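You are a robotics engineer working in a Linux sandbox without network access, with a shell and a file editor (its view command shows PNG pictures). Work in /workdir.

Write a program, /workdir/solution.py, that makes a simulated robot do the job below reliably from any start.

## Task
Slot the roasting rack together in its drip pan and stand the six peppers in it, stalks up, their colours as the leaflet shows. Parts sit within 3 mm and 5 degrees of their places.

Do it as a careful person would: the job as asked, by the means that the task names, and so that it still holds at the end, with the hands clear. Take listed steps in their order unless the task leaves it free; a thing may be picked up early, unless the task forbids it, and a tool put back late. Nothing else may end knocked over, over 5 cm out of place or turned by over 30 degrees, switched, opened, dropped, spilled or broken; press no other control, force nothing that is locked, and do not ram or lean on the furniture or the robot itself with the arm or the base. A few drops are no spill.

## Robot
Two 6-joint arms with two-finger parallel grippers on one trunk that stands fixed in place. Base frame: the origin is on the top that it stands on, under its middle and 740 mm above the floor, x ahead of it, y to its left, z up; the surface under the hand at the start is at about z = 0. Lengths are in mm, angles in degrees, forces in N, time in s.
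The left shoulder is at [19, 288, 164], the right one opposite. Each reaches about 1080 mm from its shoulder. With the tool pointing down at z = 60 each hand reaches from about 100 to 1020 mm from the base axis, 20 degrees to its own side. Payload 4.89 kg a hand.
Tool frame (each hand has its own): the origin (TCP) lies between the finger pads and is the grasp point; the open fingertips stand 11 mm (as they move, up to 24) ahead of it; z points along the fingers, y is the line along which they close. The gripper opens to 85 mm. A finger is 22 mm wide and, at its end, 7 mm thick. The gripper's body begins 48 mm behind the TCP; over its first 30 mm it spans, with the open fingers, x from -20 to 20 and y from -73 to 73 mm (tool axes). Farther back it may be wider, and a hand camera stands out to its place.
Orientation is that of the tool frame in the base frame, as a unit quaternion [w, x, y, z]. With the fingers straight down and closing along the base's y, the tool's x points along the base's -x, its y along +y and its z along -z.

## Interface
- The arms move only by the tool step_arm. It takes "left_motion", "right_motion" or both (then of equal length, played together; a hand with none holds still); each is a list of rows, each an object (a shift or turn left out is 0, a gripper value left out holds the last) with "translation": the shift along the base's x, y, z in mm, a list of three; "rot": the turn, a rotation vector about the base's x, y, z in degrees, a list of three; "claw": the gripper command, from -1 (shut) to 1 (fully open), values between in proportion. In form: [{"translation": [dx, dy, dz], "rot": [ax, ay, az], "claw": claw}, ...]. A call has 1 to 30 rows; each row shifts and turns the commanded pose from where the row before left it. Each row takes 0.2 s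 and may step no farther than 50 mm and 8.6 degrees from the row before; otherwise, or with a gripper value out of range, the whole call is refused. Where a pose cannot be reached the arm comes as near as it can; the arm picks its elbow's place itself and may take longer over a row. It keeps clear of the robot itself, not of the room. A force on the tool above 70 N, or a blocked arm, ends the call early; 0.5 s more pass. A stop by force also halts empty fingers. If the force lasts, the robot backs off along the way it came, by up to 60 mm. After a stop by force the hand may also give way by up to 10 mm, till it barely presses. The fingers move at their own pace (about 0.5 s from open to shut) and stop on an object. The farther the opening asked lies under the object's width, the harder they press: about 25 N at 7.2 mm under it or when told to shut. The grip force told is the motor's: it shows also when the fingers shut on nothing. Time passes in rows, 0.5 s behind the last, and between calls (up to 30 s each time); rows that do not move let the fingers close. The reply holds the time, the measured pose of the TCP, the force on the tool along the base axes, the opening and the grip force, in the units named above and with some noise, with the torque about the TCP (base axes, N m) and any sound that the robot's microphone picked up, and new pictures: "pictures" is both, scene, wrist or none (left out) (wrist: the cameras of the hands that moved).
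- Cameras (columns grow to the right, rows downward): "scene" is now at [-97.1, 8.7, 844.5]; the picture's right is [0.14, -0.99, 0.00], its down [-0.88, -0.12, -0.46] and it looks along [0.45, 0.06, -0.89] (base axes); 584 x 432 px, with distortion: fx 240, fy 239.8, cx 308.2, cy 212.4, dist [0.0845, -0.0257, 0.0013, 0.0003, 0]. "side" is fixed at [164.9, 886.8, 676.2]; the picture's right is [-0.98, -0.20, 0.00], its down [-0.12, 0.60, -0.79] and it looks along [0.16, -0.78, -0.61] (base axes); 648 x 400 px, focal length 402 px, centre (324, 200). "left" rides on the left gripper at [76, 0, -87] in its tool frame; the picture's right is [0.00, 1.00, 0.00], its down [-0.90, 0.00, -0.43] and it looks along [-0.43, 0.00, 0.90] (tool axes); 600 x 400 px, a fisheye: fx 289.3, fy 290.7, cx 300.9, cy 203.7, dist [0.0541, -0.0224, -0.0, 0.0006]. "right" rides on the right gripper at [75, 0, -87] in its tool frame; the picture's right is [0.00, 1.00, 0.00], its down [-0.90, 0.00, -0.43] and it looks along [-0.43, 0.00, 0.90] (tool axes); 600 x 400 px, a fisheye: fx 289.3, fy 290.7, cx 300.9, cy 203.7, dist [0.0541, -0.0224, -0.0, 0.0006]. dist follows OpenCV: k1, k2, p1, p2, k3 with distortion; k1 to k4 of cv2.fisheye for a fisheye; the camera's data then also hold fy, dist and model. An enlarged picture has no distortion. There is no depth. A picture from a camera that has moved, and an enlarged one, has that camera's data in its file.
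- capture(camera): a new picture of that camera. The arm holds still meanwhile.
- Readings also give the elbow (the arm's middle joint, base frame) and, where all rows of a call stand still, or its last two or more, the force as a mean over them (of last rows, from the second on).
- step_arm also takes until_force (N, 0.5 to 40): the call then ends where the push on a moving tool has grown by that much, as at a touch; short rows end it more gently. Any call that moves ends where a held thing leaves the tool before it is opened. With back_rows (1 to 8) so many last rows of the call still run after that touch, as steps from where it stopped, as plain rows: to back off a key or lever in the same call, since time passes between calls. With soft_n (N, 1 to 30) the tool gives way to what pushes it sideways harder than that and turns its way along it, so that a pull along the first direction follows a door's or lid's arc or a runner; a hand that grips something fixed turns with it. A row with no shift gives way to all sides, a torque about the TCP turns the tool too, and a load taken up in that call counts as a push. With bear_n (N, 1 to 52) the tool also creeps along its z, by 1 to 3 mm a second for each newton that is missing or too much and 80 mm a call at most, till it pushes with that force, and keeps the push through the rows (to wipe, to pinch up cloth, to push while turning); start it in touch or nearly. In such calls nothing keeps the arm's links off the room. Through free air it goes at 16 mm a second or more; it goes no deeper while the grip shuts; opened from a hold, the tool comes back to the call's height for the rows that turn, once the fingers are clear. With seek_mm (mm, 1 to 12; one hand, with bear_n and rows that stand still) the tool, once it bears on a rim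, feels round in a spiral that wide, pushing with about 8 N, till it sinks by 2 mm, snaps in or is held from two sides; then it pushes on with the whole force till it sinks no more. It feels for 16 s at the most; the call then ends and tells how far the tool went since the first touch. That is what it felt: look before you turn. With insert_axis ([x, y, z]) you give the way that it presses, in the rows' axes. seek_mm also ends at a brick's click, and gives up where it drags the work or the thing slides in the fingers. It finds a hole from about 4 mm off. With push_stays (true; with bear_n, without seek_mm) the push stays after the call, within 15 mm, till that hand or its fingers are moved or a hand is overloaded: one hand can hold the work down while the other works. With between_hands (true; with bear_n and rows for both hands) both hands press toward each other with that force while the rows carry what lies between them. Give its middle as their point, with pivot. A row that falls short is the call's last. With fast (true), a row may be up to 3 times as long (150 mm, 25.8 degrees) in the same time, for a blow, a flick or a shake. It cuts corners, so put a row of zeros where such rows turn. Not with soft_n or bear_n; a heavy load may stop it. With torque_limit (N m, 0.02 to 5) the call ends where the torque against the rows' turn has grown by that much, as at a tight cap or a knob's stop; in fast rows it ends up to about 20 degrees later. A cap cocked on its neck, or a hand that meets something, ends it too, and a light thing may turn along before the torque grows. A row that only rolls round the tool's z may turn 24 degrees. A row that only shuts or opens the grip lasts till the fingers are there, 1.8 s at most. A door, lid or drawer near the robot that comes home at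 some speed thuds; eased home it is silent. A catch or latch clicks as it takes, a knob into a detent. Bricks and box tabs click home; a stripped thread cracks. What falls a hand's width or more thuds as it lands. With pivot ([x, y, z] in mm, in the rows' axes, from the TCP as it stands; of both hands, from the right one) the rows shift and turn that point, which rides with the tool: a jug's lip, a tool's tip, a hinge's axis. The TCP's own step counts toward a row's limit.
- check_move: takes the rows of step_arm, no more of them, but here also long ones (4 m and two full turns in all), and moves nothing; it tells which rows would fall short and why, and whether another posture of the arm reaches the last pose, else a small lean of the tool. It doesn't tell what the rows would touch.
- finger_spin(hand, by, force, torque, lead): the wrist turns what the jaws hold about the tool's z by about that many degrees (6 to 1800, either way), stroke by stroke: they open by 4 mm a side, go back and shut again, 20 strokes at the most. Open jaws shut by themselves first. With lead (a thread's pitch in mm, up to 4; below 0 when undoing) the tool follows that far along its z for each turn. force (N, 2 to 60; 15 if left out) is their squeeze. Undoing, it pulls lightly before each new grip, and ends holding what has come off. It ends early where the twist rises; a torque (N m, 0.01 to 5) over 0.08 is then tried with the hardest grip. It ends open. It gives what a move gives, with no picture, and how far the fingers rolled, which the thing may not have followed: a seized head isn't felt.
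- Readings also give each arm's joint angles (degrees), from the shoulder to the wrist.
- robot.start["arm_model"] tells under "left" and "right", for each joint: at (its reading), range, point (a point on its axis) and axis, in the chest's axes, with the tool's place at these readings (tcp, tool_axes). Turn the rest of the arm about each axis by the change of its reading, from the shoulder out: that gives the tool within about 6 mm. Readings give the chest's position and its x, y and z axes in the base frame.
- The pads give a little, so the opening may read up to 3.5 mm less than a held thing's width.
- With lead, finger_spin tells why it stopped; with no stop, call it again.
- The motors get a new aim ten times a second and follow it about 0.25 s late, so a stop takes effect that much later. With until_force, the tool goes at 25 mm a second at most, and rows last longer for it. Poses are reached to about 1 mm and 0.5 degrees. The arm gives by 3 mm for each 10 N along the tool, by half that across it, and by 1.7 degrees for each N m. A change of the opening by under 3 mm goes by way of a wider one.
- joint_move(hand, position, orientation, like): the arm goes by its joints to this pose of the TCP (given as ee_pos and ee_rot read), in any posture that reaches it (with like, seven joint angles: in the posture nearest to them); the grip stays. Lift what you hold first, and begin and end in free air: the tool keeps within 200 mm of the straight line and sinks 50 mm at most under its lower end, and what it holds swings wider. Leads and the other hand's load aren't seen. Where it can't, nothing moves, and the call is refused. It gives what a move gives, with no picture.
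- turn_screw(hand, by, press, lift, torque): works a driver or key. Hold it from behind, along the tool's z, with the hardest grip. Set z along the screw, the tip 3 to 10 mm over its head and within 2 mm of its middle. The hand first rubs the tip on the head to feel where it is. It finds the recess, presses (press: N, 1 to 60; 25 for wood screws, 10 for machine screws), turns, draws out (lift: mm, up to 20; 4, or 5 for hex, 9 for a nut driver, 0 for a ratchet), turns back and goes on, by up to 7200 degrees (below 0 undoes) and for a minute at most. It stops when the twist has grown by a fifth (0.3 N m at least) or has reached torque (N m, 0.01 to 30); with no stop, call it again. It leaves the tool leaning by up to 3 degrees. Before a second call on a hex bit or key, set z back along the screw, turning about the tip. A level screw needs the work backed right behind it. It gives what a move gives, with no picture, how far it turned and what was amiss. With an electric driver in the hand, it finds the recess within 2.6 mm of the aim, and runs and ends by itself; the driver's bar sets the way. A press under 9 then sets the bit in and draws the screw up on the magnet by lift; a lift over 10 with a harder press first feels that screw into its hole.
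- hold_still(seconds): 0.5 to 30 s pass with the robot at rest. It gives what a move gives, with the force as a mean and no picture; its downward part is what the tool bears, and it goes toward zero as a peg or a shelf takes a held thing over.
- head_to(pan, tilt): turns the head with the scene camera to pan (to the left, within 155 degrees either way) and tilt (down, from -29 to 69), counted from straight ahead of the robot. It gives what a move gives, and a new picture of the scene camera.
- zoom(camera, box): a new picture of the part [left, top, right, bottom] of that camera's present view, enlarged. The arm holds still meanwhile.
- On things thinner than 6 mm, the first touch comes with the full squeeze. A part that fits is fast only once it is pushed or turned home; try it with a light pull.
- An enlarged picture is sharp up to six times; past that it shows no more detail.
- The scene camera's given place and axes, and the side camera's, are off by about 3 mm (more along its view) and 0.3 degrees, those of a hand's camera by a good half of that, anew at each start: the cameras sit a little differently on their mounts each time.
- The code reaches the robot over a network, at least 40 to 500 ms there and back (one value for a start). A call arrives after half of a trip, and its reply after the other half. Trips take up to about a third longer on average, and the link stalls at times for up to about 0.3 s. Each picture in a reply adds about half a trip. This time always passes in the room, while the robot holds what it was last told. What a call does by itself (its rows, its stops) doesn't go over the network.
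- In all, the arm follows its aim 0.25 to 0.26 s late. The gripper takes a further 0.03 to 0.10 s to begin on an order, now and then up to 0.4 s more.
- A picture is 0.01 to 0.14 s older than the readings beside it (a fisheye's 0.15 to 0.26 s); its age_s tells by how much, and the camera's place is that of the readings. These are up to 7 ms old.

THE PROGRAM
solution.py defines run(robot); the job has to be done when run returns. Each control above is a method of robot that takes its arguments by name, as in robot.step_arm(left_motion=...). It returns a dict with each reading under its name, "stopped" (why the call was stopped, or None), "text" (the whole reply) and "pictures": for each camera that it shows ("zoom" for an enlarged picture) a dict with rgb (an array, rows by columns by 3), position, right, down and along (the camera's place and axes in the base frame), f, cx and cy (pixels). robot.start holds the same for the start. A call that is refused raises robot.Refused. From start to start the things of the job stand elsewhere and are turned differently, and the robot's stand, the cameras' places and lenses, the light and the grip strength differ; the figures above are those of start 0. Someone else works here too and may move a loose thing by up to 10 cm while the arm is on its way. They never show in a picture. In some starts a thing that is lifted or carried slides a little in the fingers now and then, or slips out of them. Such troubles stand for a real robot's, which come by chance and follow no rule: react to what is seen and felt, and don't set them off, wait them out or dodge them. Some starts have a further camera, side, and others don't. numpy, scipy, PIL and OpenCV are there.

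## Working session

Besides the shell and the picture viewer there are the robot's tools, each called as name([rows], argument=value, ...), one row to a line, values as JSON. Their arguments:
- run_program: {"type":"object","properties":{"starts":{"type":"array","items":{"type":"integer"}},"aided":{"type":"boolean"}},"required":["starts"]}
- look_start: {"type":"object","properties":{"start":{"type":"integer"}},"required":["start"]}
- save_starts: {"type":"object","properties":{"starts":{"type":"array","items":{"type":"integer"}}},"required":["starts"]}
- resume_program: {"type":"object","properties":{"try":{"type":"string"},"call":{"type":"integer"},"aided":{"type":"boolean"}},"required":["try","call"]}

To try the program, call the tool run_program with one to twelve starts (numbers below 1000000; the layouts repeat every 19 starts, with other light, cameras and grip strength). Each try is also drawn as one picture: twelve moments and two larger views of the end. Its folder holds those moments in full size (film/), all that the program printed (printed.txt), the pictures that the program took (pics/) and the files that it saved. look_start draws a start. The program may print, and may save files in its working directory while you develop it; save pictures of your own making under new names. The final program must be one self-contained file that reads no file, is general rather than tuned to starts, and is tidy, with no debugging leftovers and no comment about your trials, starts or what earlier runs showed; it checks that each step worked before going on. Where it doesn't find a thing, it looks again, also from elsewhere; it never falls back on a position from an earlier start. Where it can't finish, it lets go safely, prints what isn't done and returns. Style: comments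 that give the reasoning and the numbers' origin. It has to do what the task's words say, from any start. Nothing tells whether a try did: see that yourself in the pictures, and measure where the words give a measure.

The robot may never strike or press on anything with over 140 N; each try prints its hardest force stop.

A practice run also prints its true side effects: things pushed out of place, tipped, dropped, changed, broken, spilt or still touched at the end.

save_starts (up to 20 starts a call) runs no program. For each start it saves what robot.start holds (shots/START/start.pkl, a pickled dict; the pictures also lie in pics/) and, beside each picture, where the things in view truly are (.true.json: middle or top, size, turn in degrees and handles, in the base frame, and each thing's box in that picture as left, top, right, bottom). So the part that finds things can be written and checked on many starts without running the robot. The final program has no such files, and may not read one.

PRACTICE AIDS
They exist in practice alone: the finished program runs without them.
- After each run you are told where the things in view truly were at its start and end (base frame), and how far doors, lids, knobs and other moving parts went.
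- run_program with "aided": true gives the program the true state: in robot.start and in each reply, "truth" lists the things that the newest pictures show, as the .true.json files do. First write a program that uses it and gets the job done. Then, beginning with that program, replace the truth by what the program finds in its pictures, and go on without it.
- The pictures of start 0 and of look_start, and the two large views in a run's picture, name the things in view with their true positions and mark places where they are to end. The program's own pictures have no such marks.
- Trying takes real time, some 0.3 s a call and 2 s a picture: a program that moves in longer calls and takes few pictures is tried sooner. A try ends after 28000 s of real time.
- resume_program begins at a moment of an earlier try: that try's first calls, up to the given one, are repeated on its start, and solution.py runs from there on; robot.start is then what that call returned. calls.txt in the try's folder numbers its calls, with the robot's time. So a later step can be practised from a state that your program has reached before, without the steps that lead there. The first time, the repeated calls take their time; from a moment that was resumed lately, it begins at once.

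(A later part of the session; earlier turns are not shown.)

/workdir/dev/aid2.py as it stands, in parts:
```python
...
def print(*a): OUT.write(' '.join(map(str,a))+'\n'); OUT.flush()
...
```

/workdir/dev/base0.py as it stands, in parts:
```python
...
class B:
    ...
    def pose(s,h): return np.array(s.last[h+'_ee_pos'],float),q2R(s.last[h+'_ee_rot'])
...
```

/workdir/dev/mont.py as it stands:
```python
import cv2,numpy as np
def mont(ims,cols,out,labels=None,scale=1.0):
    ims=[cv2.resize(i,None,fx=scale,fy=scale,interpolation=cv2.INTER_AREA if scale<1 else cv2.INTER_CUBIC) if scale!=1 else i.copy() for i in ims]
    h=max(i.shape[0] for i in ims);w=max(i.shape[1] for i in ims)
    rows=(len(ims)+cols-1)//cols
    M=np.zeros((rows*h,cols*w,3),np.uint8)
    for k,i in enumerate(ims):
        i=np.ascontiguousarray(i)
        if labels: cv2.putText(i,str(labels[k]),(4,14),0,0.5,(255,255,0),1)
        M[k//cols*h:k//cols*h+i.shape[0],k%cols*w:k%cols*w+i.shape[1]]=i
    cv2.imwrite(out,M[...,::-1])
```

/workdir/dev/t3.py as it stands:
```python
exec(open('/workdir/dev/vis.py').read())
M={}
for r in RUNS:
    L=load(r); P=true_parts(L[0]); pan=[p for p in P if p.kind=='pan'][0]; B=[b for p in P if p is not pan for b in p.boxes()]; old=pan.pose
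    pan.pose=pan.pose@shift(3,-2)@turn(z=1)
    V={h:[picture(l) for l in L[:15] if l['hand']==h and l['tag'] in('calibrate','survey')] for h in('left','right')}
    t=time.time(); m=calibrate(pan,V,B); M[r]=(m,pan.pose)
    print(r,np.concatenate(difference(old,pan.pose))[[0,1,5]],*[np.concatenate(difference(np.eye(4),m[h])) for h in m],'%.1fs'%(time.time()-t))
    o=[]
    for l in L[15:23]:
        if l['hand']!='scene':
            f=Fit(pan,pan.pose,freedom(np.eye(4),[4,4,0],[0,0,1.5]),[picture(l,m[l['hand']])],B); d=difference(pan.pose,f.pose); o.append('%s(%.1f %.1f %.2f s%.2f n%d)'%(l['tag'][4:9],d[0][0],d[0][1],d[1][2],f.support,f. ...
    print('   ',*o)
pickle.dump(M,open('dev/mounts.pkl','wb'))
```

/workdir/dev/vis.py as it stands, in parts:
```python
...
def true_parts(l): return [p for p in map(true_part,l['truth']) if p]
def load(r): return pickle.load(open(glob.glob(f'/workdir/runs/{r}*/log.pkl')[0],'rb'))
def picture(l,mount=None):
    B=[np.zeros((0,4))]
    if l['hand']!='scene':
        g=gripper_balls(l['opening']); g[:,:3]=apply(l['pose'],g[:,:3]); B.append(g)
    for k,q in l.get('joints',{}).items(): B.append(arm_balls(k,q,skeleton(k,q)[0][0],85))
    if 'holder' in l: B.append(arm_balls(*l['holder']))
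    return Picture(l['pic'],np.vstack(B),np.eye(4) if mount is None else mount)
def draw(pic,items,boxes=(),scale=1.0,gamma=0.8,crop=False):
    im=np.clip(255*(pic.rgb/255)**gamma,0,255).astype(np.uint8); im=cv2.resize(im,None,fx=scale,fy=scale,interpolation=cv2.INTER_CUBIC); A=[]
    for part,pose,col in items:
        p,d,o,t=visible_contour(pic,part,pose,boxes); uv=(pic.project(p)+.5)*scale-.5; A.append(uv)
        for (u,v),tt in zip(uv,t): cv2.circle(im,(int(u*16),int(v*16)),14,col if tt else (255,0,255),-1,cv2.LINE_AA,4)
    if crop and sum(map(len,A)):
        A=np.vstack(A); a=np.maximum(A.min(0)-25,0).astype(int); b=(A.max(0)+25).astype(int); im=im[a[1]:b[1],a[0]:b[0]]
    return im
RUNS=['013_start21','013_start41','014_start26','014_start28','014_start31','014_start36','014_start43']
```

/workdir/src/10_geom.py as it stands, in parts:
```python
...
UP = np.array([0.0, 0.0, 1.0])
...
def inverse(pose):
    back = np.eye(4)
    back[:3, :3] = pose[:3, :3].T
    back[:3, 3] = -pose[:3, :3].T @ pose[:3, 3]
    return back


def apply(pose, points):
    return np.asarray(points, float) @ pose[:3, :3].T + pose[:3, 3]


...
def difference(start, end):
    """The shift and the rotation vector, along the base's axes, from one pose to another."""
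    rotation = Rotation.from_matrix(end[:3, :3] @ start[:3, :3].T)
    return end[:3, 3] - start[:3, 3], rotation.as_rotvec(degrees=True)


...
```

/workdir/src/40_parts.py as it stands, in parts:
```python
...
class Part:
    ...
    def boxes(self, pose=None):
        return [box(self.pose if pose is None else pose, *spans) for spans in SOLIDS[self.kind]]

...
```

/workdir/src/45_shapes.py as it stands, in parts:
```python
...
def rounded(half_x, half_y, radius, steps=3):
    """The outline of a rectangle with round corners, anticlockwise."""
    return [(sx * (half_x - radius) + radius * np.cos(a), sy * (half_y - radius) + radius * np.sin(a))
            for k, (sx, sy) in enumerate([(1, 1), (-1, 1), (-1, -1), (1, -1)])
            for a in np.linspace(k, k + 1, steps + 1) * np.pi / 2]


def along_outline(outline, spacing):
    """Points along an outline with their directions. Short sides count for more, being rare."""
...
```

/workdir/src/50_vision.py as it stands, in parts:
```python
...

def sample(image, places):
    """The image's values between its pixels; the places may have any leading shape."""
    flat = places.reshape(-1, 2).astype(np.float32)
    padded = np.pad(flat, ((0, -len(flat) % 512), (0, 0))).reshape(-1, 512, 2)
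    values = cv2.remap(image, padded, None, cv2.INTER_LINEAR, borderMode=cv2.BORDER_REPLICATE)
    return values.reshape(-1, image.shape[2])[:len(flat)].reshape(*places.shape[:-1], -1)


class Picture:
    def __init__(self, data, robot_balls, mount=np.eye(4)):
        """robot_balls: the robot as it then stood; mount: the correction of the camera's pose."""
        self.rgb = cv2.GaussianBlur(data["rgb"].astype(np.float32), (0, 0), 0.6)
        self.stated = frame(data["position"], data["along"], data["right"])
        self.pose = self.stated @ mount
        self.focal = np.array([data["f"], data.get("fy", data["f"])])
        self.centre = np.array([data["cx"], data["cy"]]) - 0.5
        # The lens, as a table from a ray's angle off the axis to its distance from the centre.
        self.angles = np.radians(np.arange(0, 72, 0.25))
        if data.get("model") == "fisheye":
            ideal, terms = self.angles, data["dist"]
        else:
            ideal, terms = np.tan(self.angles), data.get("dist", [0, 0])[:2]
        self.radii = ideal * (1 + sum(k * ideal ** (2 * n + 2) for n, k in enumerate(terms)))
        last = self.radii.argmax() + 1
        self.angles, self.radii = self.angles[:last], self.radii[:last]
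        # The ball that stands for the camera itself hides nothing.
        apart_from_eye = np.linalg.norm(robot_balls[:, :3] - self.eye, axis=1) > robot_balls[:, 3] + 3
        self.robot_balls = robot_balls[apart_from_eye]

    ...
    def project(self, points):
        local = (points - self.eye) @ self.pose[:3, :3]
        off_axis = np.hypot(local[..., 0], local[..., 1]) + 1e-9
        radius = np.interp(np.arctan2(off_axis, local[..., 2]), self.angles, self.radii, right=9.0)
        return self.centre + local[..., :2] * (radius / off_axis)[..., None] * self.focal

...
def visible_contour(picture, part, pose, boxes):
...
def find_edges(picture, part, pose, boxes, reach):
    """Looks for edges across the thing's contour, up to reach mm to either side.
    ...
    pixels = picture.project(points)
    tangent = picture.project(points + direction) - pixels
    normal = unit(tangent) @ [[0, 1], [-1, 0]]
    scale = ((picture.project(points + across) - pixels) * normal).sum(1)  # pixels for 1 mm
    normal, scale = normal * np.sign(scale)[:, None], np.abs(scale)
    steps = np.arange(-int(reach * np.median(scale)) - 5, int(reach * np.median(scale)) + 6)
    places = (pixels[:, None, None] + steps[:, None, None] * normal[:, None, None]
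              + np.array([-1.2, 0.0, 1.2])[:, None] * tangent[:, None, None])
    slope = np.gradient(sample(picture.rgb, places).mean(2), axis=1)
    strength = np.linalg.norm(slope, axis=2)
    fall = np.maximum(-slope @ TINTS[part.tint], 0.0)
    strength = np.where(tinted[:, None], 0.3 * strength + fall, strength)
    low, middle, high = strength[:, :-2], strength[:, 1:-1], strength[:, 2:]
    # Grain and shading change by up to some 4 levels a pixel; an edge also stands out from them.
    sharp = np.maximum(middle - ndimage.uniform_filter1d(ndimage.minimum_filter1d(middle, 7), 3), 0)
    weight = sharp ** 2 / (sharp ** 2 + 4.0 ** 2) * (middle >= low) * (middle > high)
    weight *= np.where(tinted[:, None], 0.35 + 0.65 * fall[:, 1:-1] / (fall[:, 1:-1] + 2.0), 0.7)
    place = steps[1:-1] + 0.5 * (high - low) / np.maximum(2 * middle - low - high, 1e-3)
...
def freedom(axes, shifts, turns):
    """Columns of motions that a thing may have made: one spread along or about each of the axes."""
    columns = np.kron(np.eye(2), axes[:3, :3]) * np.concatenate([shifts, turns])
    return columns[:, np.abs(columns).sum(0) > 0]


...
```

View /tmp/m.png

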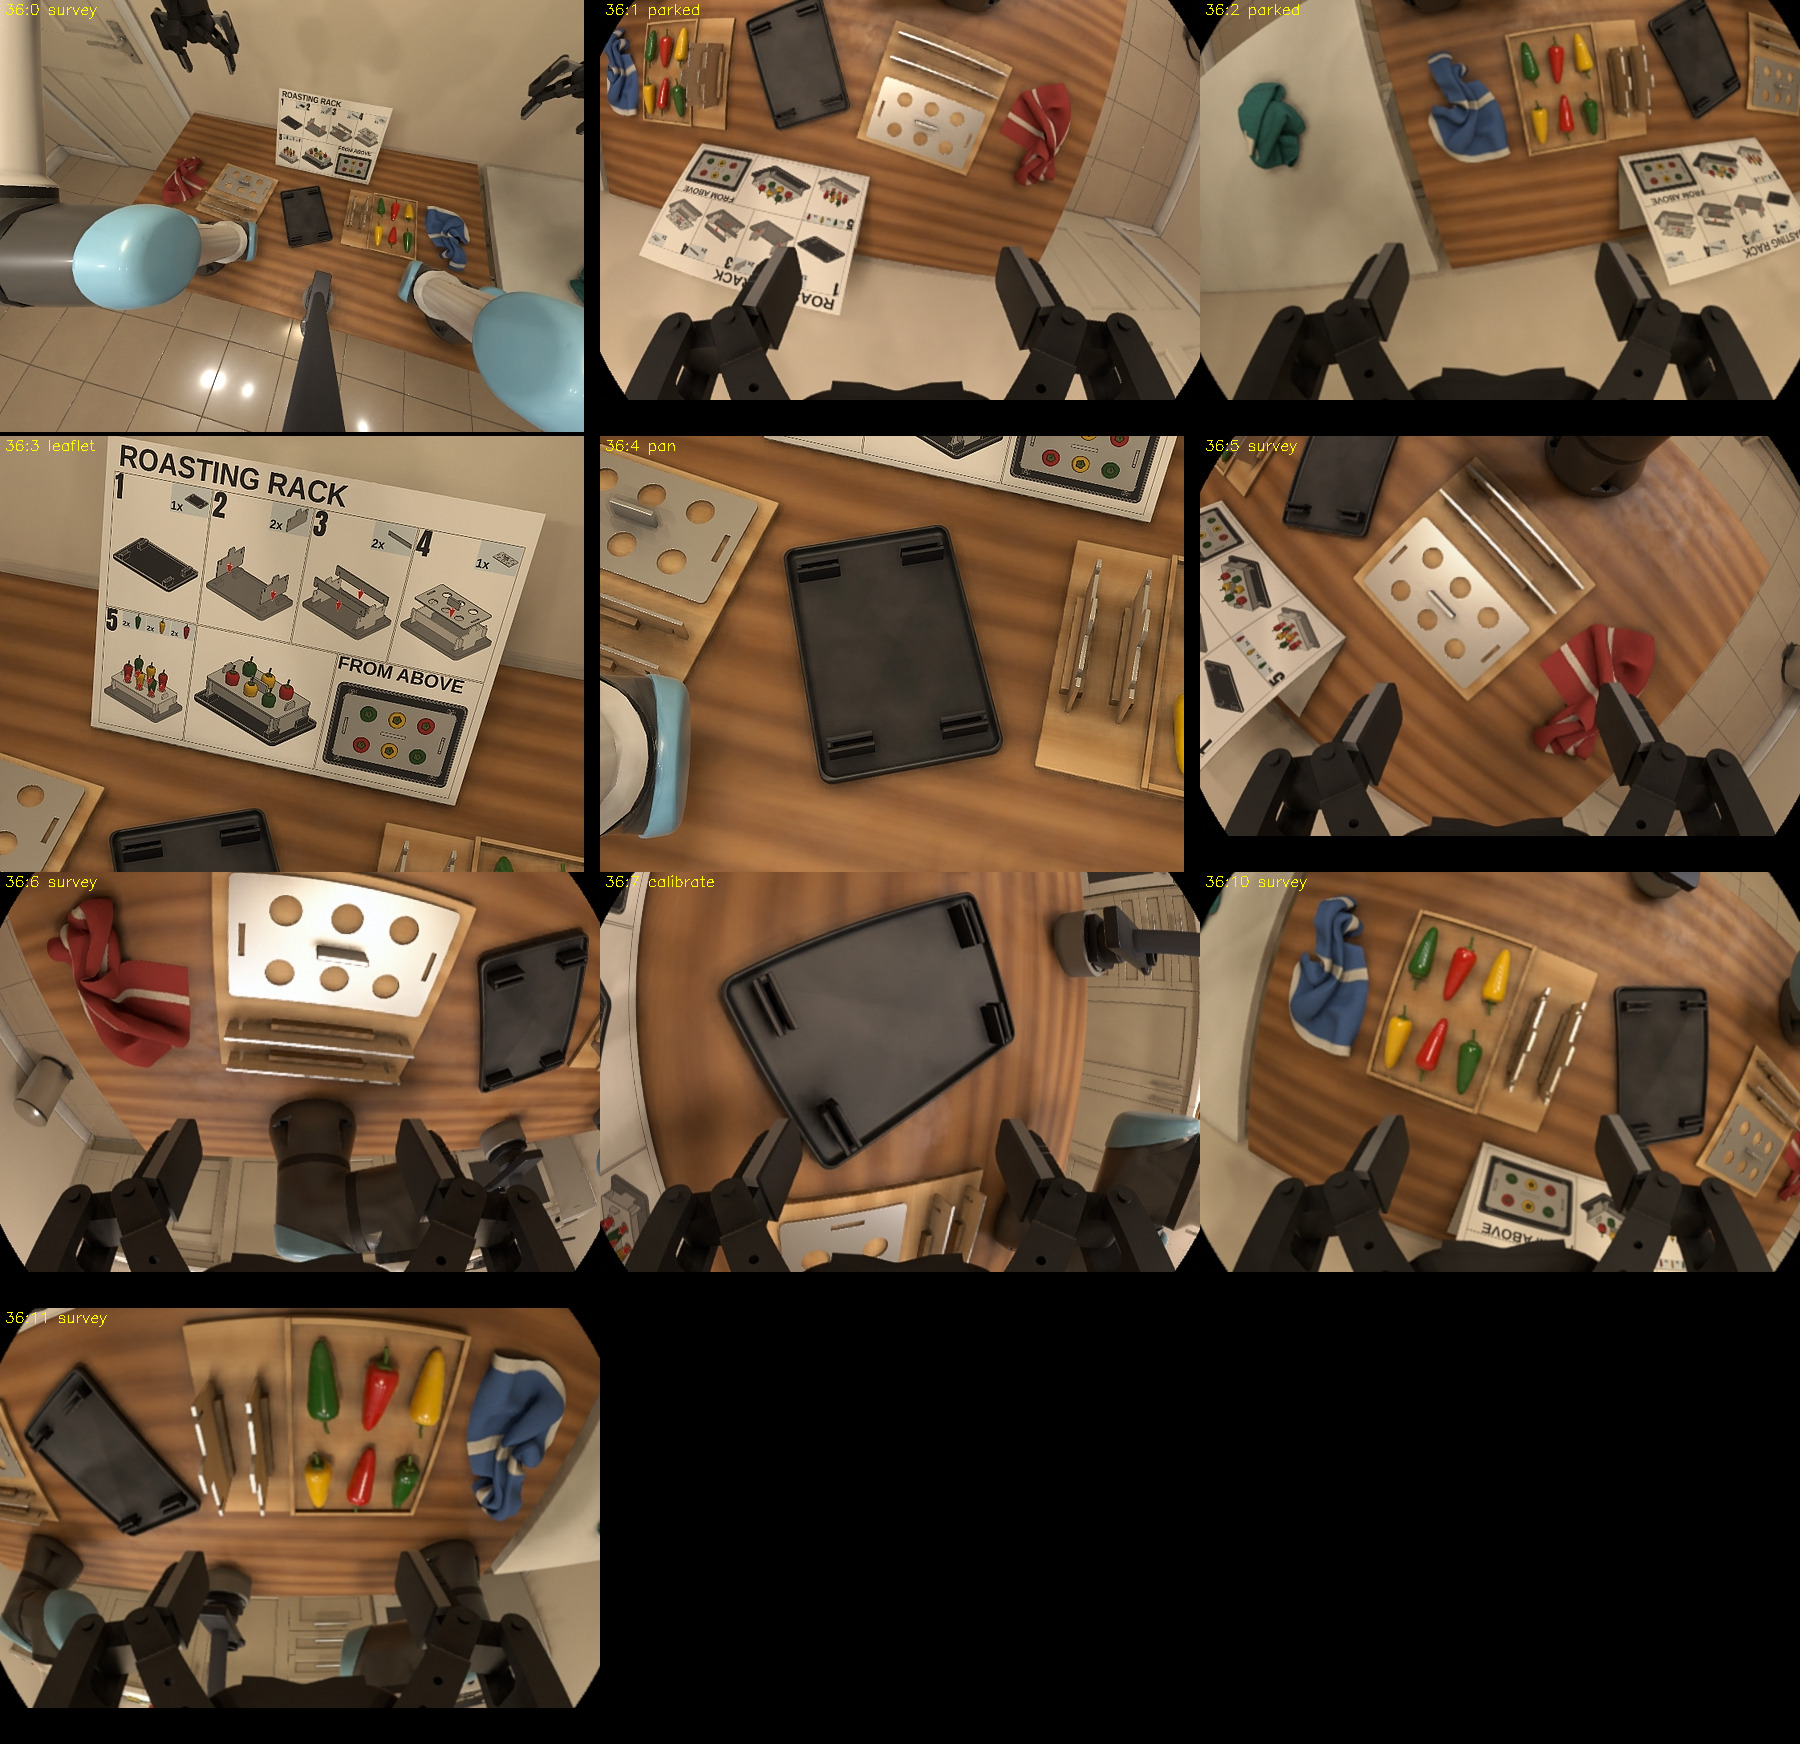

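```bash
cd /workdir && cat > dev/t4.py <<'E'
exec(open('/workdir/dev/vis.py').read())
M=pickle.load(open('dev/mounts.pkl','rb'))
ims=[];lab=[]
for r in RUNS[:7]:
    L=load(r); P=true_parts(L[0]); pan=[p for p in P if p.kind=='pan'][0]; m,pan.pose=M[r]; B=[b for p in P if p is not pan for b in p.boxes()]
    for l in L[15:23]:
        if l['tag']=='end observer':
            pic=picture(l,m[l['hand']]); held=Part('end',l['part'])
            f=Fit(pan,pan.pose,freedom(np.eye(4),[4,4,0],[0,0,1.5]),[pic],B+held.boxes()); d=difference(pan.pose,f.pose)
            lab.append('%s(%.1f %.1f %.2f s%.2f n%d)'%(r[-2:],d[0][0],d[0][1],d[1][2],f.support,f.count))
            ims.append(draw(pic,[(pan,pan.pose,(0,255,0)),(held,held.pose,(0,255,255))],B))
mont(ims[:6],3,'/tmp/m.png',lab); print(lab)
E
python3 dev/t4.py
```

```text
['21(-0.8 -0.6 0.09 s0.77 n49)', '41(-0.2 -1.6 0.09 s0.72 n40)', '26(-1.9 -0.5 -0.10 s0.71 n38)', '28(-1.0 0.0 -0.02 s0.76 n62)', '31(-1.2 0.5 -0.07 s0.81 n99)', '36(1.6 0.6 -0.10 s0.70 n43)', '43(-0.4 2.3 0.01 s0.65 n91)']
```

View /tmp/m.png

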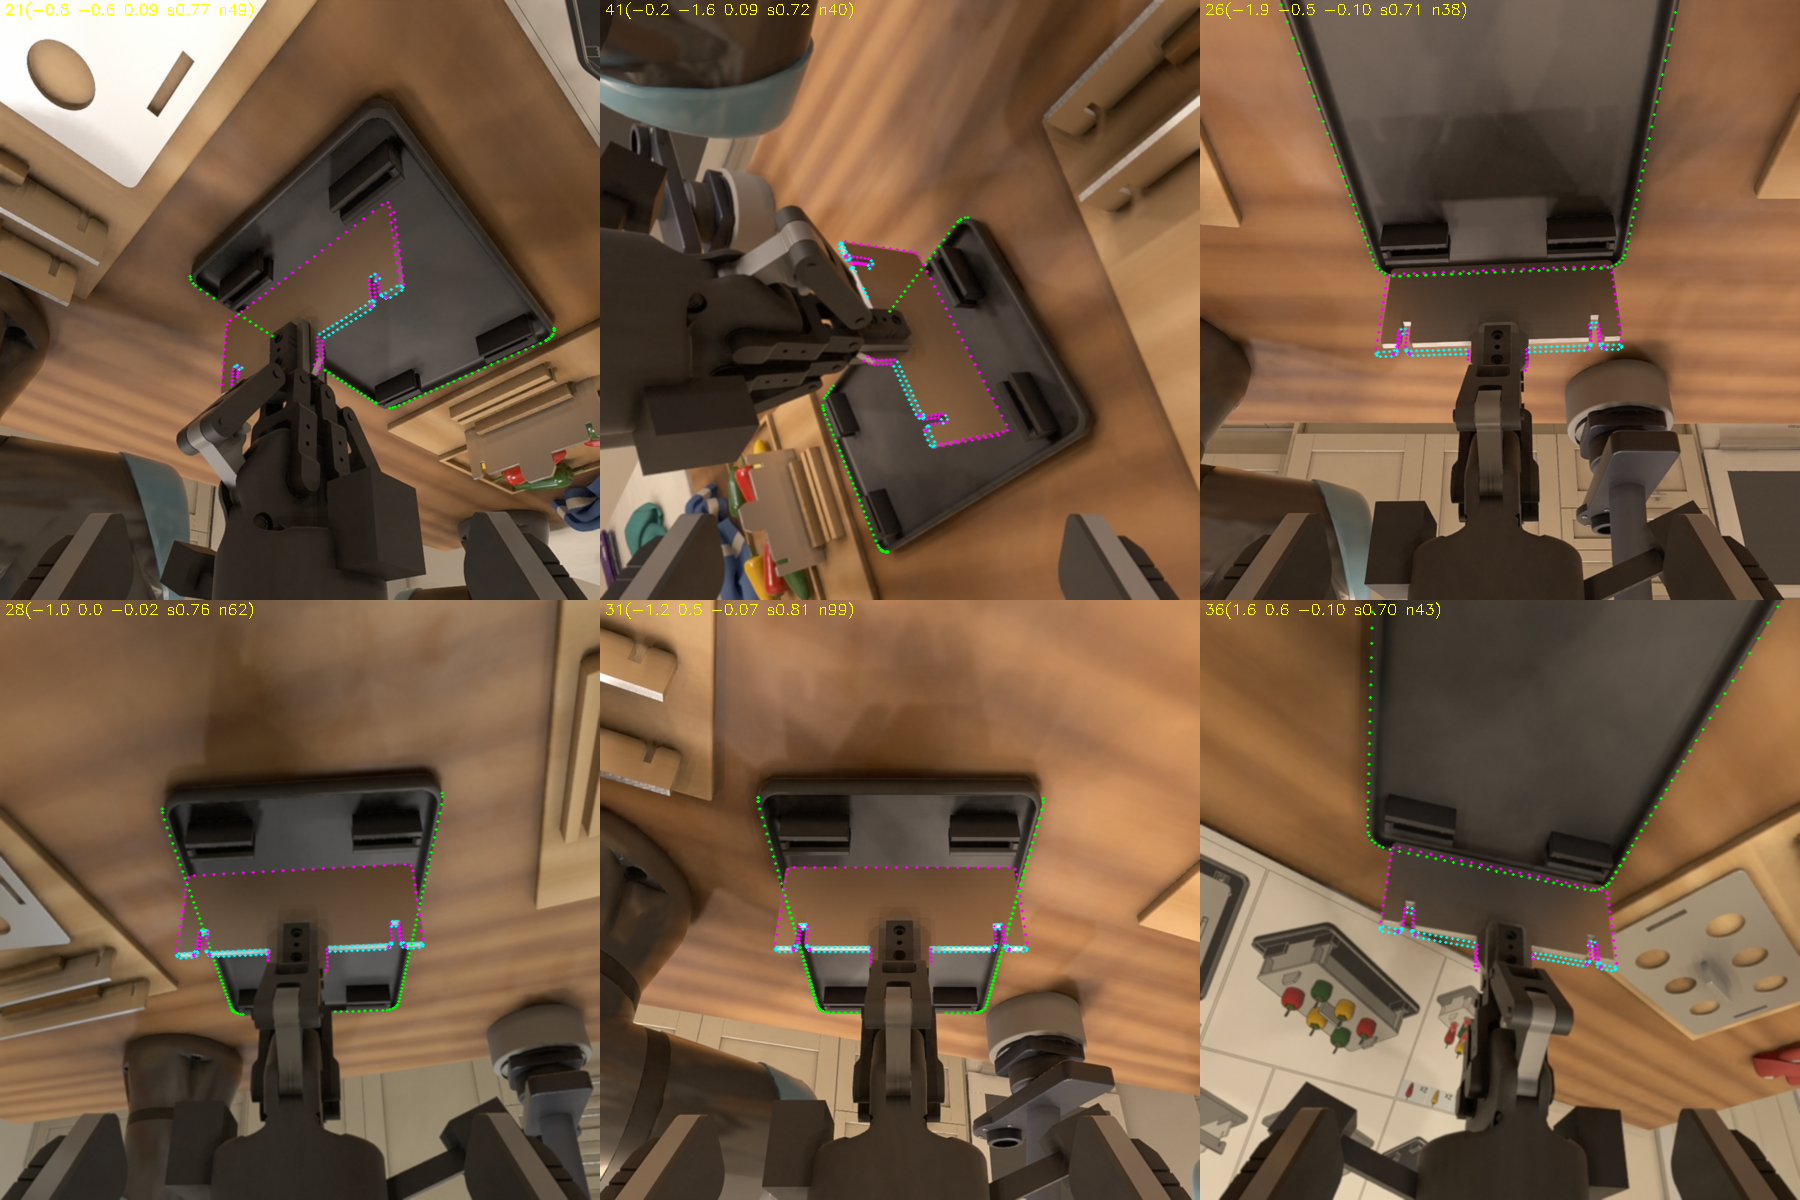

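```bash
cd /workdir && cat dev/t2.py; cat start0/pics/000_left.json; echo; cat start0/pics/000_scene.json; python3 - <<'E'
exec(open('/workdir/dev/vis.py').read())
L=load('014_start36')
for i in (3,19,20):
    print({k:v for k,v in L[i]['pic'].items() if k!='rgb'},L[i]['pic']['rgb'].shape)
E
```

```text
exec(open('/workdir/dev/vis.py').read())
# joint fit: per run pan pose (3), per camera mount (6), rim support function, zoom pixel offset
rows=[];R=RUNS+['014_start19','014_start20','014_start25']
TH=np.arange(-60,91,15.)
n=len(R)*15+len(TH)+1
for ri,r in enumerate(RUNS):
    L=load(r); pan=[p for p in true_parts(L[0]) if p.kind=='pan'][0]
    for i,l in enumerate(L[:21]):
        if l['hand']=='scene' or l['tag']=='parked': continue
        pic=picture(l); P=true_parts(l); B=[b for p in P if p.kind!='pan' for b in p.boxes()]
        p,d,o,t=visible_contour(pic,pan,pan.pose,B)
        if len(p)<30: continue
        A,pl,w,px,_=find_edges(pic,pan,pan.pose,B,7)
        w=w*(np.abs(pl)<7); k=w.argmax(1); g=pl[np.arange(len(k)),k]; ok=(w.max(1)>.75)&(np.sort(w,1)[:,-2]<.6)&(px<1.3)
        loc=apply(inverse(pan.pose),p); straight=(np.abs(loc[:,0])<105)|(np.abs(loc[:,1])<65); ok&=straight
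        C=pic.stated; M=np.hstack([A[:,:3]@C[:3,:3],np.radians(np.cross(p-pic.eye,A[:,:3]))@C[:3,:3]])
        J=np.zeros((len(p),n)); J[:,ri*15:ri*15+3]=A[:,[0,1,5]]; c=ri*15+3+6*(l['hand']=='right'); J[:,c:c+6]=-M
        th=np.degrees(np.arcsin(o[:,2])); 
        for j in range(len(TH)): J[:,len(R)*15+j]=np.interp(th,TH,np.eye(len(TH))[j])
        J[:,-1]=np.where(np.abs(loc[:,0])>115,1,0)
        rows.append((J[ok],g[ok],np.hypot(.2,.4*px[ok]),th[ok],np.full(ok.sum(),ri*100+i)))
J,g,s,th,ids=map(np.concatenate,zip(*rows))
prior=np.array([.3,.3,.3,1.7,1.7,1.7,.17,.17,.17,1.7,1.7,1.7,.17,.17,.17]*len(R)+[5]*(len(TH)+1))
w=np.ones(len(g))
for it in range(30):
    W=w/s**2/8; H=J.T*W@J+np.diag(prior**-2.); x=np.linalg.solve(H,J.T@(W*g)); res=g-J@x; w=1/(1+(res/s/max(1,4-it/4))**2)**2
sd=np.sqrt(np.diag(np.linalg.inv(H)))
print('rms',np.median(np.abs(res))*1.48,len(g))
for ri,r in enumerate(RUNS): print(r,x[ri*15:ri*15+15])
print(sd[:15])
h=x[len(R)*15:-1]
for t,v,e in zip(TH,h,sd[len(R)*15:]): print(t,'%.2f +-%.2f'%(v,e),(np.abs(th-t)<7.5).sum(),'support rel. to (125,0): %.2f'%(v+4+(121-125)*np.cos(np.radians(t))+6*np.sin(np.radians(t))))
print('extra on short sides',x[-1])
{"position": [470.2, 127.4, 417.0], "right": [0.0009, 1.0, -0.0017], "down": [0.9027, -0.0001, 0.4304], "along": [0.4304, -0.002, -0.9027], "f": 289.3, "cx": 300.9, "cy": 203.7, "fy": 290.7, "dist": [0.0541, -0.0224, -0.0, 0.0006], "model": "fisheye", "age_s": 0.211}
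{"position": [-97.1, 8.7, 844.5], "right": [0.1382, -0.9904, 0.0], "down": [-0.8798, -0.1228, -0.4592], "along": [0.4548, 0.0635, -0.8883], "f": 240.0, "cx": 308.2, "cy": 212.4, "fy": 239.8, "dist": [0.0845, -0.0257, 0.0013, 0.0003, 0], "model": "radial", "age_s": 0.017}{'position': array([-98.4,  14.9, 844.5]), 'right': array([ 0.24, -0.97,  0.  ]), 'down': array([-0.86, -0.21, -0.46]), 'along': array([ 0.45,  0.11, -0.89]), 'f': 904.9, 'cx': 219.9, 'cy': 478.5, 'age_s': 0.016} (436, 584, 3)
{'position': array([221.5,  20.2, 275.8]), 'right': array([-0.64,  0.77,  0.  ]), 'down': array([0.36, 0.3 , 0.88]), 'along': array([ 0.68,  0.57, -0.47]), 'f': 487.3, 'cx': 304.6, 'cy': 439.1, 'age_s': 0.185} (600, 600, 3)
{'position': array([221.5,  20.2, 275.8]), 'right': array([-0.64,  0.77,  0.  ]), 'down': array([0.36, 0.3 , 0.88]), 'along': array([ 0.68,  0.57, -0.47]), 'f': 289.3, 'cx': 300.9, 'cy': 203.7, 'fy': 290.7, 'dist': array([ 0.05, -0.02, -0.  ,  0.  ]), 'model': 'fisheye', 'age_s': 0.192} (400, 600, 3)
```

```bash
cd /workdir && cat > dev/t5.py <<'E'
exec(open('/workdir/dev/vis.py').read())
for r in RUNS[:5]:
    L=load(r); o=[]
    for i,l in enumerate(L[:-1]):
        pair=None
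        if l['tag'].endswith('observer'): pair=(l,L[i+1])
        if l['tag'] in('pan','leaflet'): pair=(l,L[0])
        if pair is None or i>40: continue
        z,raw=picture(pair[0]),picture(pair[1]); H,W=z.rgb.shape[:2]
        g=np.stack(np.meshgrid(np.arange(W),np.arange(H)),-1).astype(float)
        rays=np.concatenate([(g-z.centre)/z.focal,np.ones((H,W,1))],-1)@z.pose[:3,:3].T*100+z.eye
        w=sample(raw.rgb,raw.project(rays)).mean(2); k=z.focal[0]/raw.focal[0]
        zz=cv2.GaussianBlur(z.rgb.mean(2),(0,0),.7*k)
        hp=lambda a:a-cv2.GaussianBlur(a,(0,0),10)
        m=np.eye(2,3,dtype=np.float32); cc,m=cv2.findTransformECC(hp(zz),hp(w.astype(np.float32)),m,cv2.MOTION_AFFINE,(3,50,1e-5),None,1)
        c=m@[W/2,H/2,1]-[W/2,H/2]; o.append('%s k%.1f (%.2f %.2f) sc %.4f %.4f|'%(l['hand'][0],k,*(c/k),m[0,0],m[1,1]))
    print(r,*o)
E
python3 dev/t5.py
```

```text
013_start21 s k3.9 (0.08 0.17) sc 1.0002 1.0001| s k4.2 (0.08 0.12) sc 1.0006 1.0008| l k1.7 (-0.13 0.15) sc 1.0008 0.9986| l k1.7 (-0.14 -0.27) sc 0.9999 0.9995| l k1.7 (-0.18 -0.22) sc 1.0003 1.0006|
013_start41 s k3.9 (0.07 0.18) sc 0.9998 1.0004| s k4.2 (0.06 0.13) sc 0.9999 0.9999| l k1.7 (-0.31 -0.16) sc 0.9997 0.9988| l k1.7 (-0.25 -0.20) sc 1.0003 1.0005| r k1.7 (-0.20 -0.22) sc 1.0000 1.0002|
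014_start26 s k3.9 (0.08 0.17) sc 0.9998 0.9999| s k4.2 (0.07 0.13) sc 1.0003 1.0003| l k1.7 (-0.21 -0.22) sc 1.0004 1.0004| r k1.7 (-0.21 -0.42) sc 1.0012 1.0013| l k1.7 (-0.03 -0.04) sc 0.9997 0.9988|
014_start28 s k3.9 (0.10 0.25) sc 1.0001 0.9990| s k4.2 (0.08 0.13) sc 0.9989 0.9989| r k1.7 (-0.20 -0.06) sc 1.0006 0.9995| r k1.7 (-0.11 -0.29) sc 1.0005 0.9992| r k1.7 (-0.19 -0.06) sc 0.9992 0.9979|
014_start31 s k3.9 (0.08 0.27) sc 0.9997 0.9991| s k4.2 (0.02 0.16) sc 0.9991 1.0026| r k1.7 (-0.54 -0.21) sc 1.0006 0.9990| r k1.7 (-0.21 -0.19) sc 1.0001 0.9998| r k1.7 (-0.14 -0.26) sc 0.9995 0.9980|
```

```bash
cd /workdir && cat > dev/t2.py <<'E'
exec(open('/workdir/dev/vis.py').read())
def rim_all():
    rows = []
    for point, direction in along_outline(rounded(RIM[0], RIM[1], RIM[2]), 6.0):
        for angle in np.radians(np.arange(-60, 90, 5)):
            normal = np.cross(direction, UP) * np.cos(angle) + UP * np.sin(angle)
            rows.append((point + RIM[3] * UP + RIM[4] * normal, normal))
    return np.array(rows)
SKINS['pan']=rim_all()
rows=[];R=RUNS
TH=np.arange(-60,91,10.)
n=len(R)*15+len(TH)+3
for ri,r in enumerate(RUNS):
    L=load(r); pan=[p for p in true_parts(L[0]) if p.kind=='pan'][0]
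    for i,l in enumerate(L[:21]):
        if l['hand']=='scene' or l['tag']=='parked': continue
        pic=picture(l); P=true_parts(l); B=[b for p in P if p.kind!='pan' for b in p.boxes()]
        if 'part' in l: B+=[(a,h+4) for a,h in Part('end',l['part']).boxes()]
        if l['pic'].get('model')=='fisheye': pic.centre-=0.2
        p,d,o,t=visible_contour(pic,pan,pan.pose,B)
        if len(p)<30: continue
        A,pl,w,px,_=find_edges(pic,pan,pan.pose,B,7)
        w=w*(np.abs(pl)<7); k=w.argmax(1); g=pl[np.arange(len(k)),k]; ok=(w.max(1)>.75)&(np.sort(w,1)[:,-2]<.6)&(px<1.3)
        loc=apply(inverse(pan.pose),p); straight=(np.abs(loc[:,0])<112)|(np.abs(loc[:,1])<72)
        C=pic.stated; M=np.hstack([A[:,:3]@C[:3,:3],np.radians(np.cross(p-pic.eye,A[:,:3]))@C[:3,:3]])
        J=np.zeros((len(p),n)); J[:,ri*15:ri*15+3]=A[:,[0,1,5]]; c=ri*15+3+6*(l['hand']=='right'); J[:,c:c+6]=-M
        th=np.degrees(np.arcsin(o[:,2])); 
        for j in range(len(TH)): J[:,len(R)*15+j]=np.interp(th,TH,np.eye(len(TH))[j])
        J[:,-1]=np.where(np.abs(loc[:,0])>115,1,0)*straight
        ol=o@pan.pose[:3,:3]; J[:,-2]=(np.abs(ol[:,0])+np.abs(ol[:,1])-np.hypot(ol[:,0],ol[:,1]))*-1   # more corner radius
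        J[:,-3]=px
        rows.append((J[ok],g[ok],np.hypot(.2,.4*px[ok]),th[ok],np.full(ok.sum(),ri*100+i)))
J,g,s,th,ids=map(np.concatenate,zip(*rows))
prior=np.array([.3,.3,.3,1.7,1.7,1.7,.17,.17,.17,1.7,1.7,1.7,.17,.17,.17]*len(R)+[5]*(len(TH)+3))
w=np.ones(len(g))
for it in range(30):
    W=w/s**2/8; H=J.T*W@J+np.diag(prior**-2.); x=np.linalg.solve(H,J.T@(W*g)); res=g-J@x; w=1/(1+(res/s/max(1,4-it/4))**2)**2
sd=np.sqrt(np.diag(np.linalg.inv(H)))
print('rms',np.median(np.abs(res))*1.48,len(g))
for ri,r in enumerate(RUNS): print(r,x[ri*15:ri*15+15])
print(sd[:15])
h=x[len(R)*15:-3]
for t,v,e in zip(TH,h,sd[len(R)*15:]): print(t,'%.2f +-%.2f'%(v,e),(np.abs(th-t)<5).sum(),'rms %.2f'%(1.48*np.median(np.abs(res[np.abs(th-t)<5]))))
print('bias px, corner radius, extra on short sides',x[-3:],sd[-3:])
print([(i,round(np.median(res[ids==i]),2),round(np.median(np.abs(res[ids==i])),2)) for i in np.unique(ids) if i%100>=15 and np.median(np.abs(res[ids==i]))>.25])
E
python3 dev/t2.py 2>&1 | sed 's/np.int64//g; s/np.float64//g'
```

```text
numpy/_core/fromnumeric.py:3860: RuntimeWarning: Mean of empty slice.
  return _methods._mean(a, axis=axis, dtype=dtype,
numpy/_core/_methods.py:144: RuntimeWarning: invalid value encountered in scalar divide
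  ret = ret.dtype.type(ret / rcount)
rms 0.20071939870950672 6777
013_start21 [ 0.25  0.3  -0.05  0.17  0.56 -0.61  0.02  0.04  0.17  2.04 -1.3   1.76 -0.03 -0.07 -0.1 ]
013_start41 [ 0.23 -0.18  0.3   0.99 -0.63 -0.57  0.05  0.01  0.05 -0.43 -0.72 -0.33  0.04 -0.2  -0.02]
014_start26 [-0.2  -0.14  0.1   0.39  0.32 -0.08 -0.   -0.02 -0.03 -0.74 -1.93  0.76  0.   -0.    0.16]
014_start28 [ 0.03 -0.6  -0.42  0.02 -0.32 -1.05  0.04 -0.03 -0.02  1.1  -1.06  1.42 -0.1  -0.07 -0.06]
014_start31 [ 0.2   0.41 -0.34  1.63  0.97 -4.96  0.06 -0.02  0.08  0.4  -0.75  4.16  0.03  0.19  0.02]
014_start36 [ 0.47 -0.29 -0.15  1.55 -0.57  2.9   0.04 -0.1   0.1  -0.84 -0.04 -2.12 -0.    0.    0.05]
014_start43 [ 0.49  0.18  0.19  1.6  -0.96  3.12  0.05 -0.24 -0.2   0.68 -0.51 -0.64 -0.09  0.08  0.06]
[0.1  0.11 0.07 0.49 0.47 0.31 0.08 0.09 0.08 0.33 0.43 0.24 0.09 0.06 0.03]
-60.0 0.00 +-5.00 0 rms nan
-50.0 0.00 +-5.00 0 rms nan
-40.0 4.81 +-0.51 21 rms 0.28
-30.0 6.46 +-0.94 12 rms 2.78
-20.0 7.29 +-0.82 6 rms 1.25
-10.0 1.09 +-0.26 77 rms 1.10
0.0 0.30 +-0.17 431 rms 0.12
10.0 0.35 +-0.16 794 rms 0.22
20.0 0.53 +-0.18 351 rms 0.21
30.0 0.59 +-0.18 842 rms 0.20
40.0 0.62 +-0.19 910 rms 0.17
50.0 0.60 +-0.21 902 rms 0.25
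60.0 1.16 +-0.29 64 rms 0.37
70.0 0.00 +-5.00 0 rms nan
80.0 0.00 +-5.00 0 rms nan
90.0 0.00 +-5.00 0 rms nan
bias px, corner radius, extra on short sides [-0.51  0.16  0.05] [0.17 0.23 0.05]
[((120), (-0.22), (0.26)), ((316), (0.16), (0.34)), ((317), (-0.38), (0.38))]
```

```bash
cd /workdir && python3 - <<'E'
s=open('src/50_vision.py').read()
s=s.replace('''        self.rgb = cv2.GaussianBlur(data["rgb"].astype(np.float32), (0, 0), 0.6)
''','''        # A lens blurs light, not pixel values: edges are found in light, or dark things look small.
        self.light = cv2.GaussianBlur((data["rgb"].astype(np.float32) / 255) ** GAMMA, (0, 0), 0.6)
        self.rgb = 255 * self.light ** (1 / GAMMA)
''')
s=s.replace('''def sample(image, places):''','''GAMMA = 2.2


def sample(image, places):''')
s=s.replace('''    slope = np.gradient(sample(picture.rgb, places).mean(2), axis=1)
''','''    light = sample(picture.light, places).mean(2)
    level = (ndimage.maximum_filter1d(light, 9, 1) + ndimage.minimum_filter1d(light, 9, 1)) / 2 + 0.003
    slope = np.gradient(light, axis=1) * 255 / GAMMA * level ** (1 / GAMMA - 1)  # in pixel values
''')
open('src/50_vision.py','w').write(s)
E
python3 -W ignore dev/t2.py 2>&1 | sed 's/np.int64//g; s/np.float64//g'
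```

```text
rms 0.19046185134639593 6483
013_start21 [ 0.12  0.32 -0.03  0.22  0.44 -1.13 -0.01  0.01  0.15  2.15 -1.25  1.5  -0.   -0.09 -0.12]
013_start41 [ 0.08 -0.29  0.31  1.03 -0.78 -0.67  0.05 -0.    0.03 -0.58 -0.66 -0.56  0.06 -0.19 -0.02]
014_start26 [-0.29 -0.17  0.06  0.44  0.26 -0.38 -0.02 -0.02 -0.04 -0.72 -1.74  0.77  0.05 -0.01  0.16]
014_start28 [-0.   -0.65 -0.44 -0.05 -0.42 -0.74  0.04 -0.01 -0.    1.09 -1.1   1.43 -0.13 -0.07 -0.04]
014_start31 [ 0.14  0.45 -0.39  1.65  0.86 -4.61  0.05 -0.02  0.08  0.35 -0.75  4.    0.    0.2  -0.02]
014_start36 [ 0.41 -0.28 -0.16  1.28 -0.47  2.9   0.07 -0.04  0.12 -0.77 -0.15 -1.97 -0.   -0.01  0.02]
014_start43 [ 0.38  0.31  0.14  1.51 -0.81  2.82  0.07 -0.23 -0.2   0.67 -0.35 -0.78 -0.12  0.09  0.02]
[0.09 0.11 0.07 0.49 0.46 0.31 0.08 0.09 0.08 0.34 0.43 0.24 0.09 0.06 0.03]
-60.0 0.00 +-5.00 0 rms nan
-50.0 0.00 +-5.00 0 rms nan
-40.0 4.04 +-1.26 3 rms 0.83
-30.0 4.42 +-1.49 6 rms 0.92
-20.0 0.27 +-1.76 0 rms nan
-10.0 0.52 +-0.49 30 rms 3.45
0.0 -0.43 +-0.19 377 rms 0.11
10.0 -0.36 +-0.18 736 rms 0.21
20.0 -0.14 +-0.20 346 rms 0.20
30.0 0.02 +-0.20 843 rms 0.18
40.0 0.14 +-0.20 891 rms 0.17
50.0 0.22 +-0.23 875 rms 0.26
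60.0 0.60 +-0.30 65 rms 0.22
70.0 0.00 +-5.00 0 rms nan
80.0 0.00 +-5.00 0 rms nan
90.0 0.00 +-5.00 0 rms nan
bias px, corner radius, extra on short sides [0.51 0.16 0.02] [0.19 0.25 0.05]
[((317), (-0.34), (0.34)), ((420), (-0.29), (0.29))]
```

```bash
cd /workdir && sed -i 's/^GAMMA = 2.2/GAMMA = 1.5/' src/50_vision.py && sed -i 's/^RIM = .*/RIM = [123.1, 83.1, 10.2, 11.3, 2.0]/' src/45_shapes.py && python3 - <<'E'
s=open('/workdir/src/50_vision.py').read()
s=s.replace('''            ideal, terms = self.angles, data["dist"]
''','''            ideal, terms = self.angles, data["dist"]
            self.centre -= 0.2
''')
open('/workdir/src/50_vision.py','w').write(s)
E
sed -i "/pic.centre-=0.2/d" dev/t2.py; python3 -W ignore dev/t2.py 2>&1 | sed 's/np.int64//g; s/np.float64//g' | grep -v "0 rms nan"; python3 dev/t3.py; python3 dev/t4.py
```

```text
rms 0.17934040605283588 6796
013_start21 [ 0.17  0.29 -0.05  0.18  0.58 -0.89  0.01  0.02  0.18  2.08 -1.26  1.58 -0.02 -0.07 -0.11]
013_start41 [ 0.14 -0.29  0.3   0.99 -0.67 -0.69  0.06  0.    0.04 -0.5  -0.62 -0.51  0.07 -0.2  -0.02]
014_start26 [-0.22 -0.16  0.06  0.49  0.27 -0.34 -0.01 -0.04 -0.03 -0.79 -1.8   0.7   0.03 -0.    0.16]
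014_start28 [ 0.01 -0.63 -0.43  0.01 -0.37 -0.93  0.04 -0.02 -0.02  1.03 -1.06  1.44 -0.12 -0.06 -0.04]
014_start31 [ 0.2   0.39 -0.42  1.68  0.89 -4.82  0.05 -0.04  0.1   0.15 -0.84  4.1   0.01  0.22 -0.02]
014_start36 [ 0.43 -0.3  -0.16  1.35 -0.48  2.88  0.06 -0.07  0.12 -0.78 -0.12 -2.05 -0.   -0.    0.03]
014_start43 [ 0.44  0.26  0.16  1.52 -0.85  2.92  0.07 -0.23 -0.2   0.76 -0.38 -0.85 -0.11  0.08  0.02]
[0.09 0.1  0.07 0.45 0.44 0.3  0.07 0.08 0.07 0.31 0.41 0.24 0.08 0.06 0.03]
-40.0 4.93 +-0.57 14 rms 0.24
-30.0 2.95 +-1.08 9 rms 1.72
-20.0 1.32 +-0.89 3 rms 1.02
-10.0 0.67 +-0.46 55 rms 5.24
0.0 0.07 +-0.17 417 rms 0.10
10.0 0.07 +-0.17 804 rms 0.20
20.0 0.18 +-0.18 355 rms 0.19
30.0 0.16 +-0.18 861 rms 0.17
40.0 0.17 +-0.19 922 rms 0.14
50.0 0.15 +-0.21 906 rms 0.26
60.0 0.57 +-0.29 70 rms 0.28
bias px, corner radius, extra on short sides [-0.09 -0.11  0.05] [0.17 0.24 0.05]
[((317), (-0.39), (0.39)), ((420), (-0.51), (0.51))]
013_start21 [ 0.21  0.31 -0.04] [ 0.35  0.65 -0.78  0.04 -0.01  0.19] [ 1.92 -1.01  1.49  0.04 -0.03 -0.11] 2.9s
    pre(0.0 1.3 -0.02 s0.77 n87) lifte(0.1 0.9 -0.03 s0.80 n98) hover(0.0 0.5 0.07 s0.78 n121) obser(-0.2 -0.0 0.07 s0.74 n55) obser(-0.1 0.5 0.05 s0.72 n53) left(-0.3 0.2 0.06 s0.75 n131) left (0.1 0.6 0.04 s0.72 n56)
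013_start41 [ 0.18 -0.33  0.23] [ 1.41 -0.52 -0.62  0.08 -0.11  0.08] [-0.53 -0.3  -0.61  0.15 -0.22  0.01] 2.4s
    pre(-0.0 0.5 0.00 s0.85 n87) lifte(0.1 -0.2 0.02 s0.85 n79) hover(-0.1 -0.3 0.10 s0.81 n133) obser(-0.4 -1.4 0.06 s0.66 n42) obser(-0.4 -0.7 -0.08 s0.63 n40) left(-0.2 -0.3 0.12 s0.79 n123) left (-0.4 -0.7 -0.04 s0.68 n43)
014_start26 [-0.43 -0.33  0.02] [ 0.88  1.42  0.05  0.22 -0.17 -0.01] [-0.88 -1.28  1.12  0.12  0.    0.24] 2.2s
    pre(0.6 0.5 -0.04 s0.87 n81) lifte(0.7 0.1 -0.02 s0.87 n41) hover(0.2 0.4 -0.04 s0.74 n114) obser(-0.4 0.4 0.04 s0.48 n39) obser(7.3 0.8 0.03 s0.56 n41) left(-0.2 0.1 0.00 s0.69 n109) left (-0.8 0.4 0.07 s0.51 n40)
014_start28 [ 0.08 -0.87 -0.41] [ 0.48  0.26 -0.72  0.12 -0.13 -0.  ] [ 1.27 -0.23  1.61  0.02 -0.07 -0.09] 2.1s
    pre(0.0 0.2 -0.09 s0.71 n38) lifte(-0.4 -0.2 0.00 s0.65 n45) hover(-0.2 0.7 -0.09 s0.73 n101) obser(0.3 -0.1 -0.09 s0.64 n66) obser(0.2 0.0 -0.11 s0.64 n67) left(-0.0 0.5 -0.13 s0.70 n108) left (0.4 -0.0 -0.11 s0.81 n86)
014_start31 [ 0.36  0.41 -0.34] [ 2.32  0.52 -4.82 -0.02 -0.12  0.02] [ 1.51  0.03  4.63  0.18 -0.04 -0.2 ] 2.1s
    pre(-0.6 -0.3 0.03 s0.74 n13) lifte(-0.4 -0.1 -0.05 s0.79 n22) hover(-0.2 -0.3 -0.01 s0.65 n103) obser(-0.3 1.1 -0.09 s0.68 n112) obser(0.4 1.4 -0.12 s0.66 n110) left(-0.1 -0.5 -0.02 s0.59 n95) left (0.5 1.4 -0.09 s0.80 n133)
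014_start36 [ 0.48 -0.29 -0.07] [ 1.68  0.03  3.12  0.17 -0.12  0.09] [-0.65 -0.36 -2.02 -0.04  0.   -0.12] 2.4s
    pre(-0.4 -0.3 -0.01 s0.84 n47) lifte(-0.6 -0.0 -0.10 s0.82 n39) hover(-0.6 -0.1 -0.11 s0.68 n96) obser(1.2 0.2 -0.06 s0.47 n44) obser(-5.4 -2.8 -0.05 s0.54 n44) left(-0.3 -0.5 -0.11 s0.53 n77) left (0.8 0.1 -0.00 s0.52 n46)
014_start43 [0.9  0.29 0.11] [ 1.82 -0.61  3.16  0.14 -0.25 -0.07] [ 1.49  0.78 -0.46  0.14 -0.03  0.09] 2.2s
    pre(-0.1 0.6 -0.11 s0.79 n98) lifte(0.1 0.4 -0.14 s0.78 n61) hover(-0.3 0.1 -0.04 s0.79 n110) obser(-0.7 2.8 0.12 s0.51 n89) obser(-0.6 2.2 0.11 s0.52 n93) left(-0.0 0.1 -0.06 s0.79 n144) left (-0.6 2.3 0.12 s0.72 n129)
['21(-0.2 -0.0 0.07 s0.80 n55)', '41(-0.4 -1.4 0.06 s0.77 n42)', '26(-0.5 0.4 0.05 s0.71 n38)', '28(0.3 -0.1 -0.09 s0.78 n66)', '31(-0.3 1.0 -0.09 s0.82 n102)', '36(1.2 0.1 -0.06 s0.70 n44)', '43(-0.7 2.9 0.12 s0.65 n89)']
```

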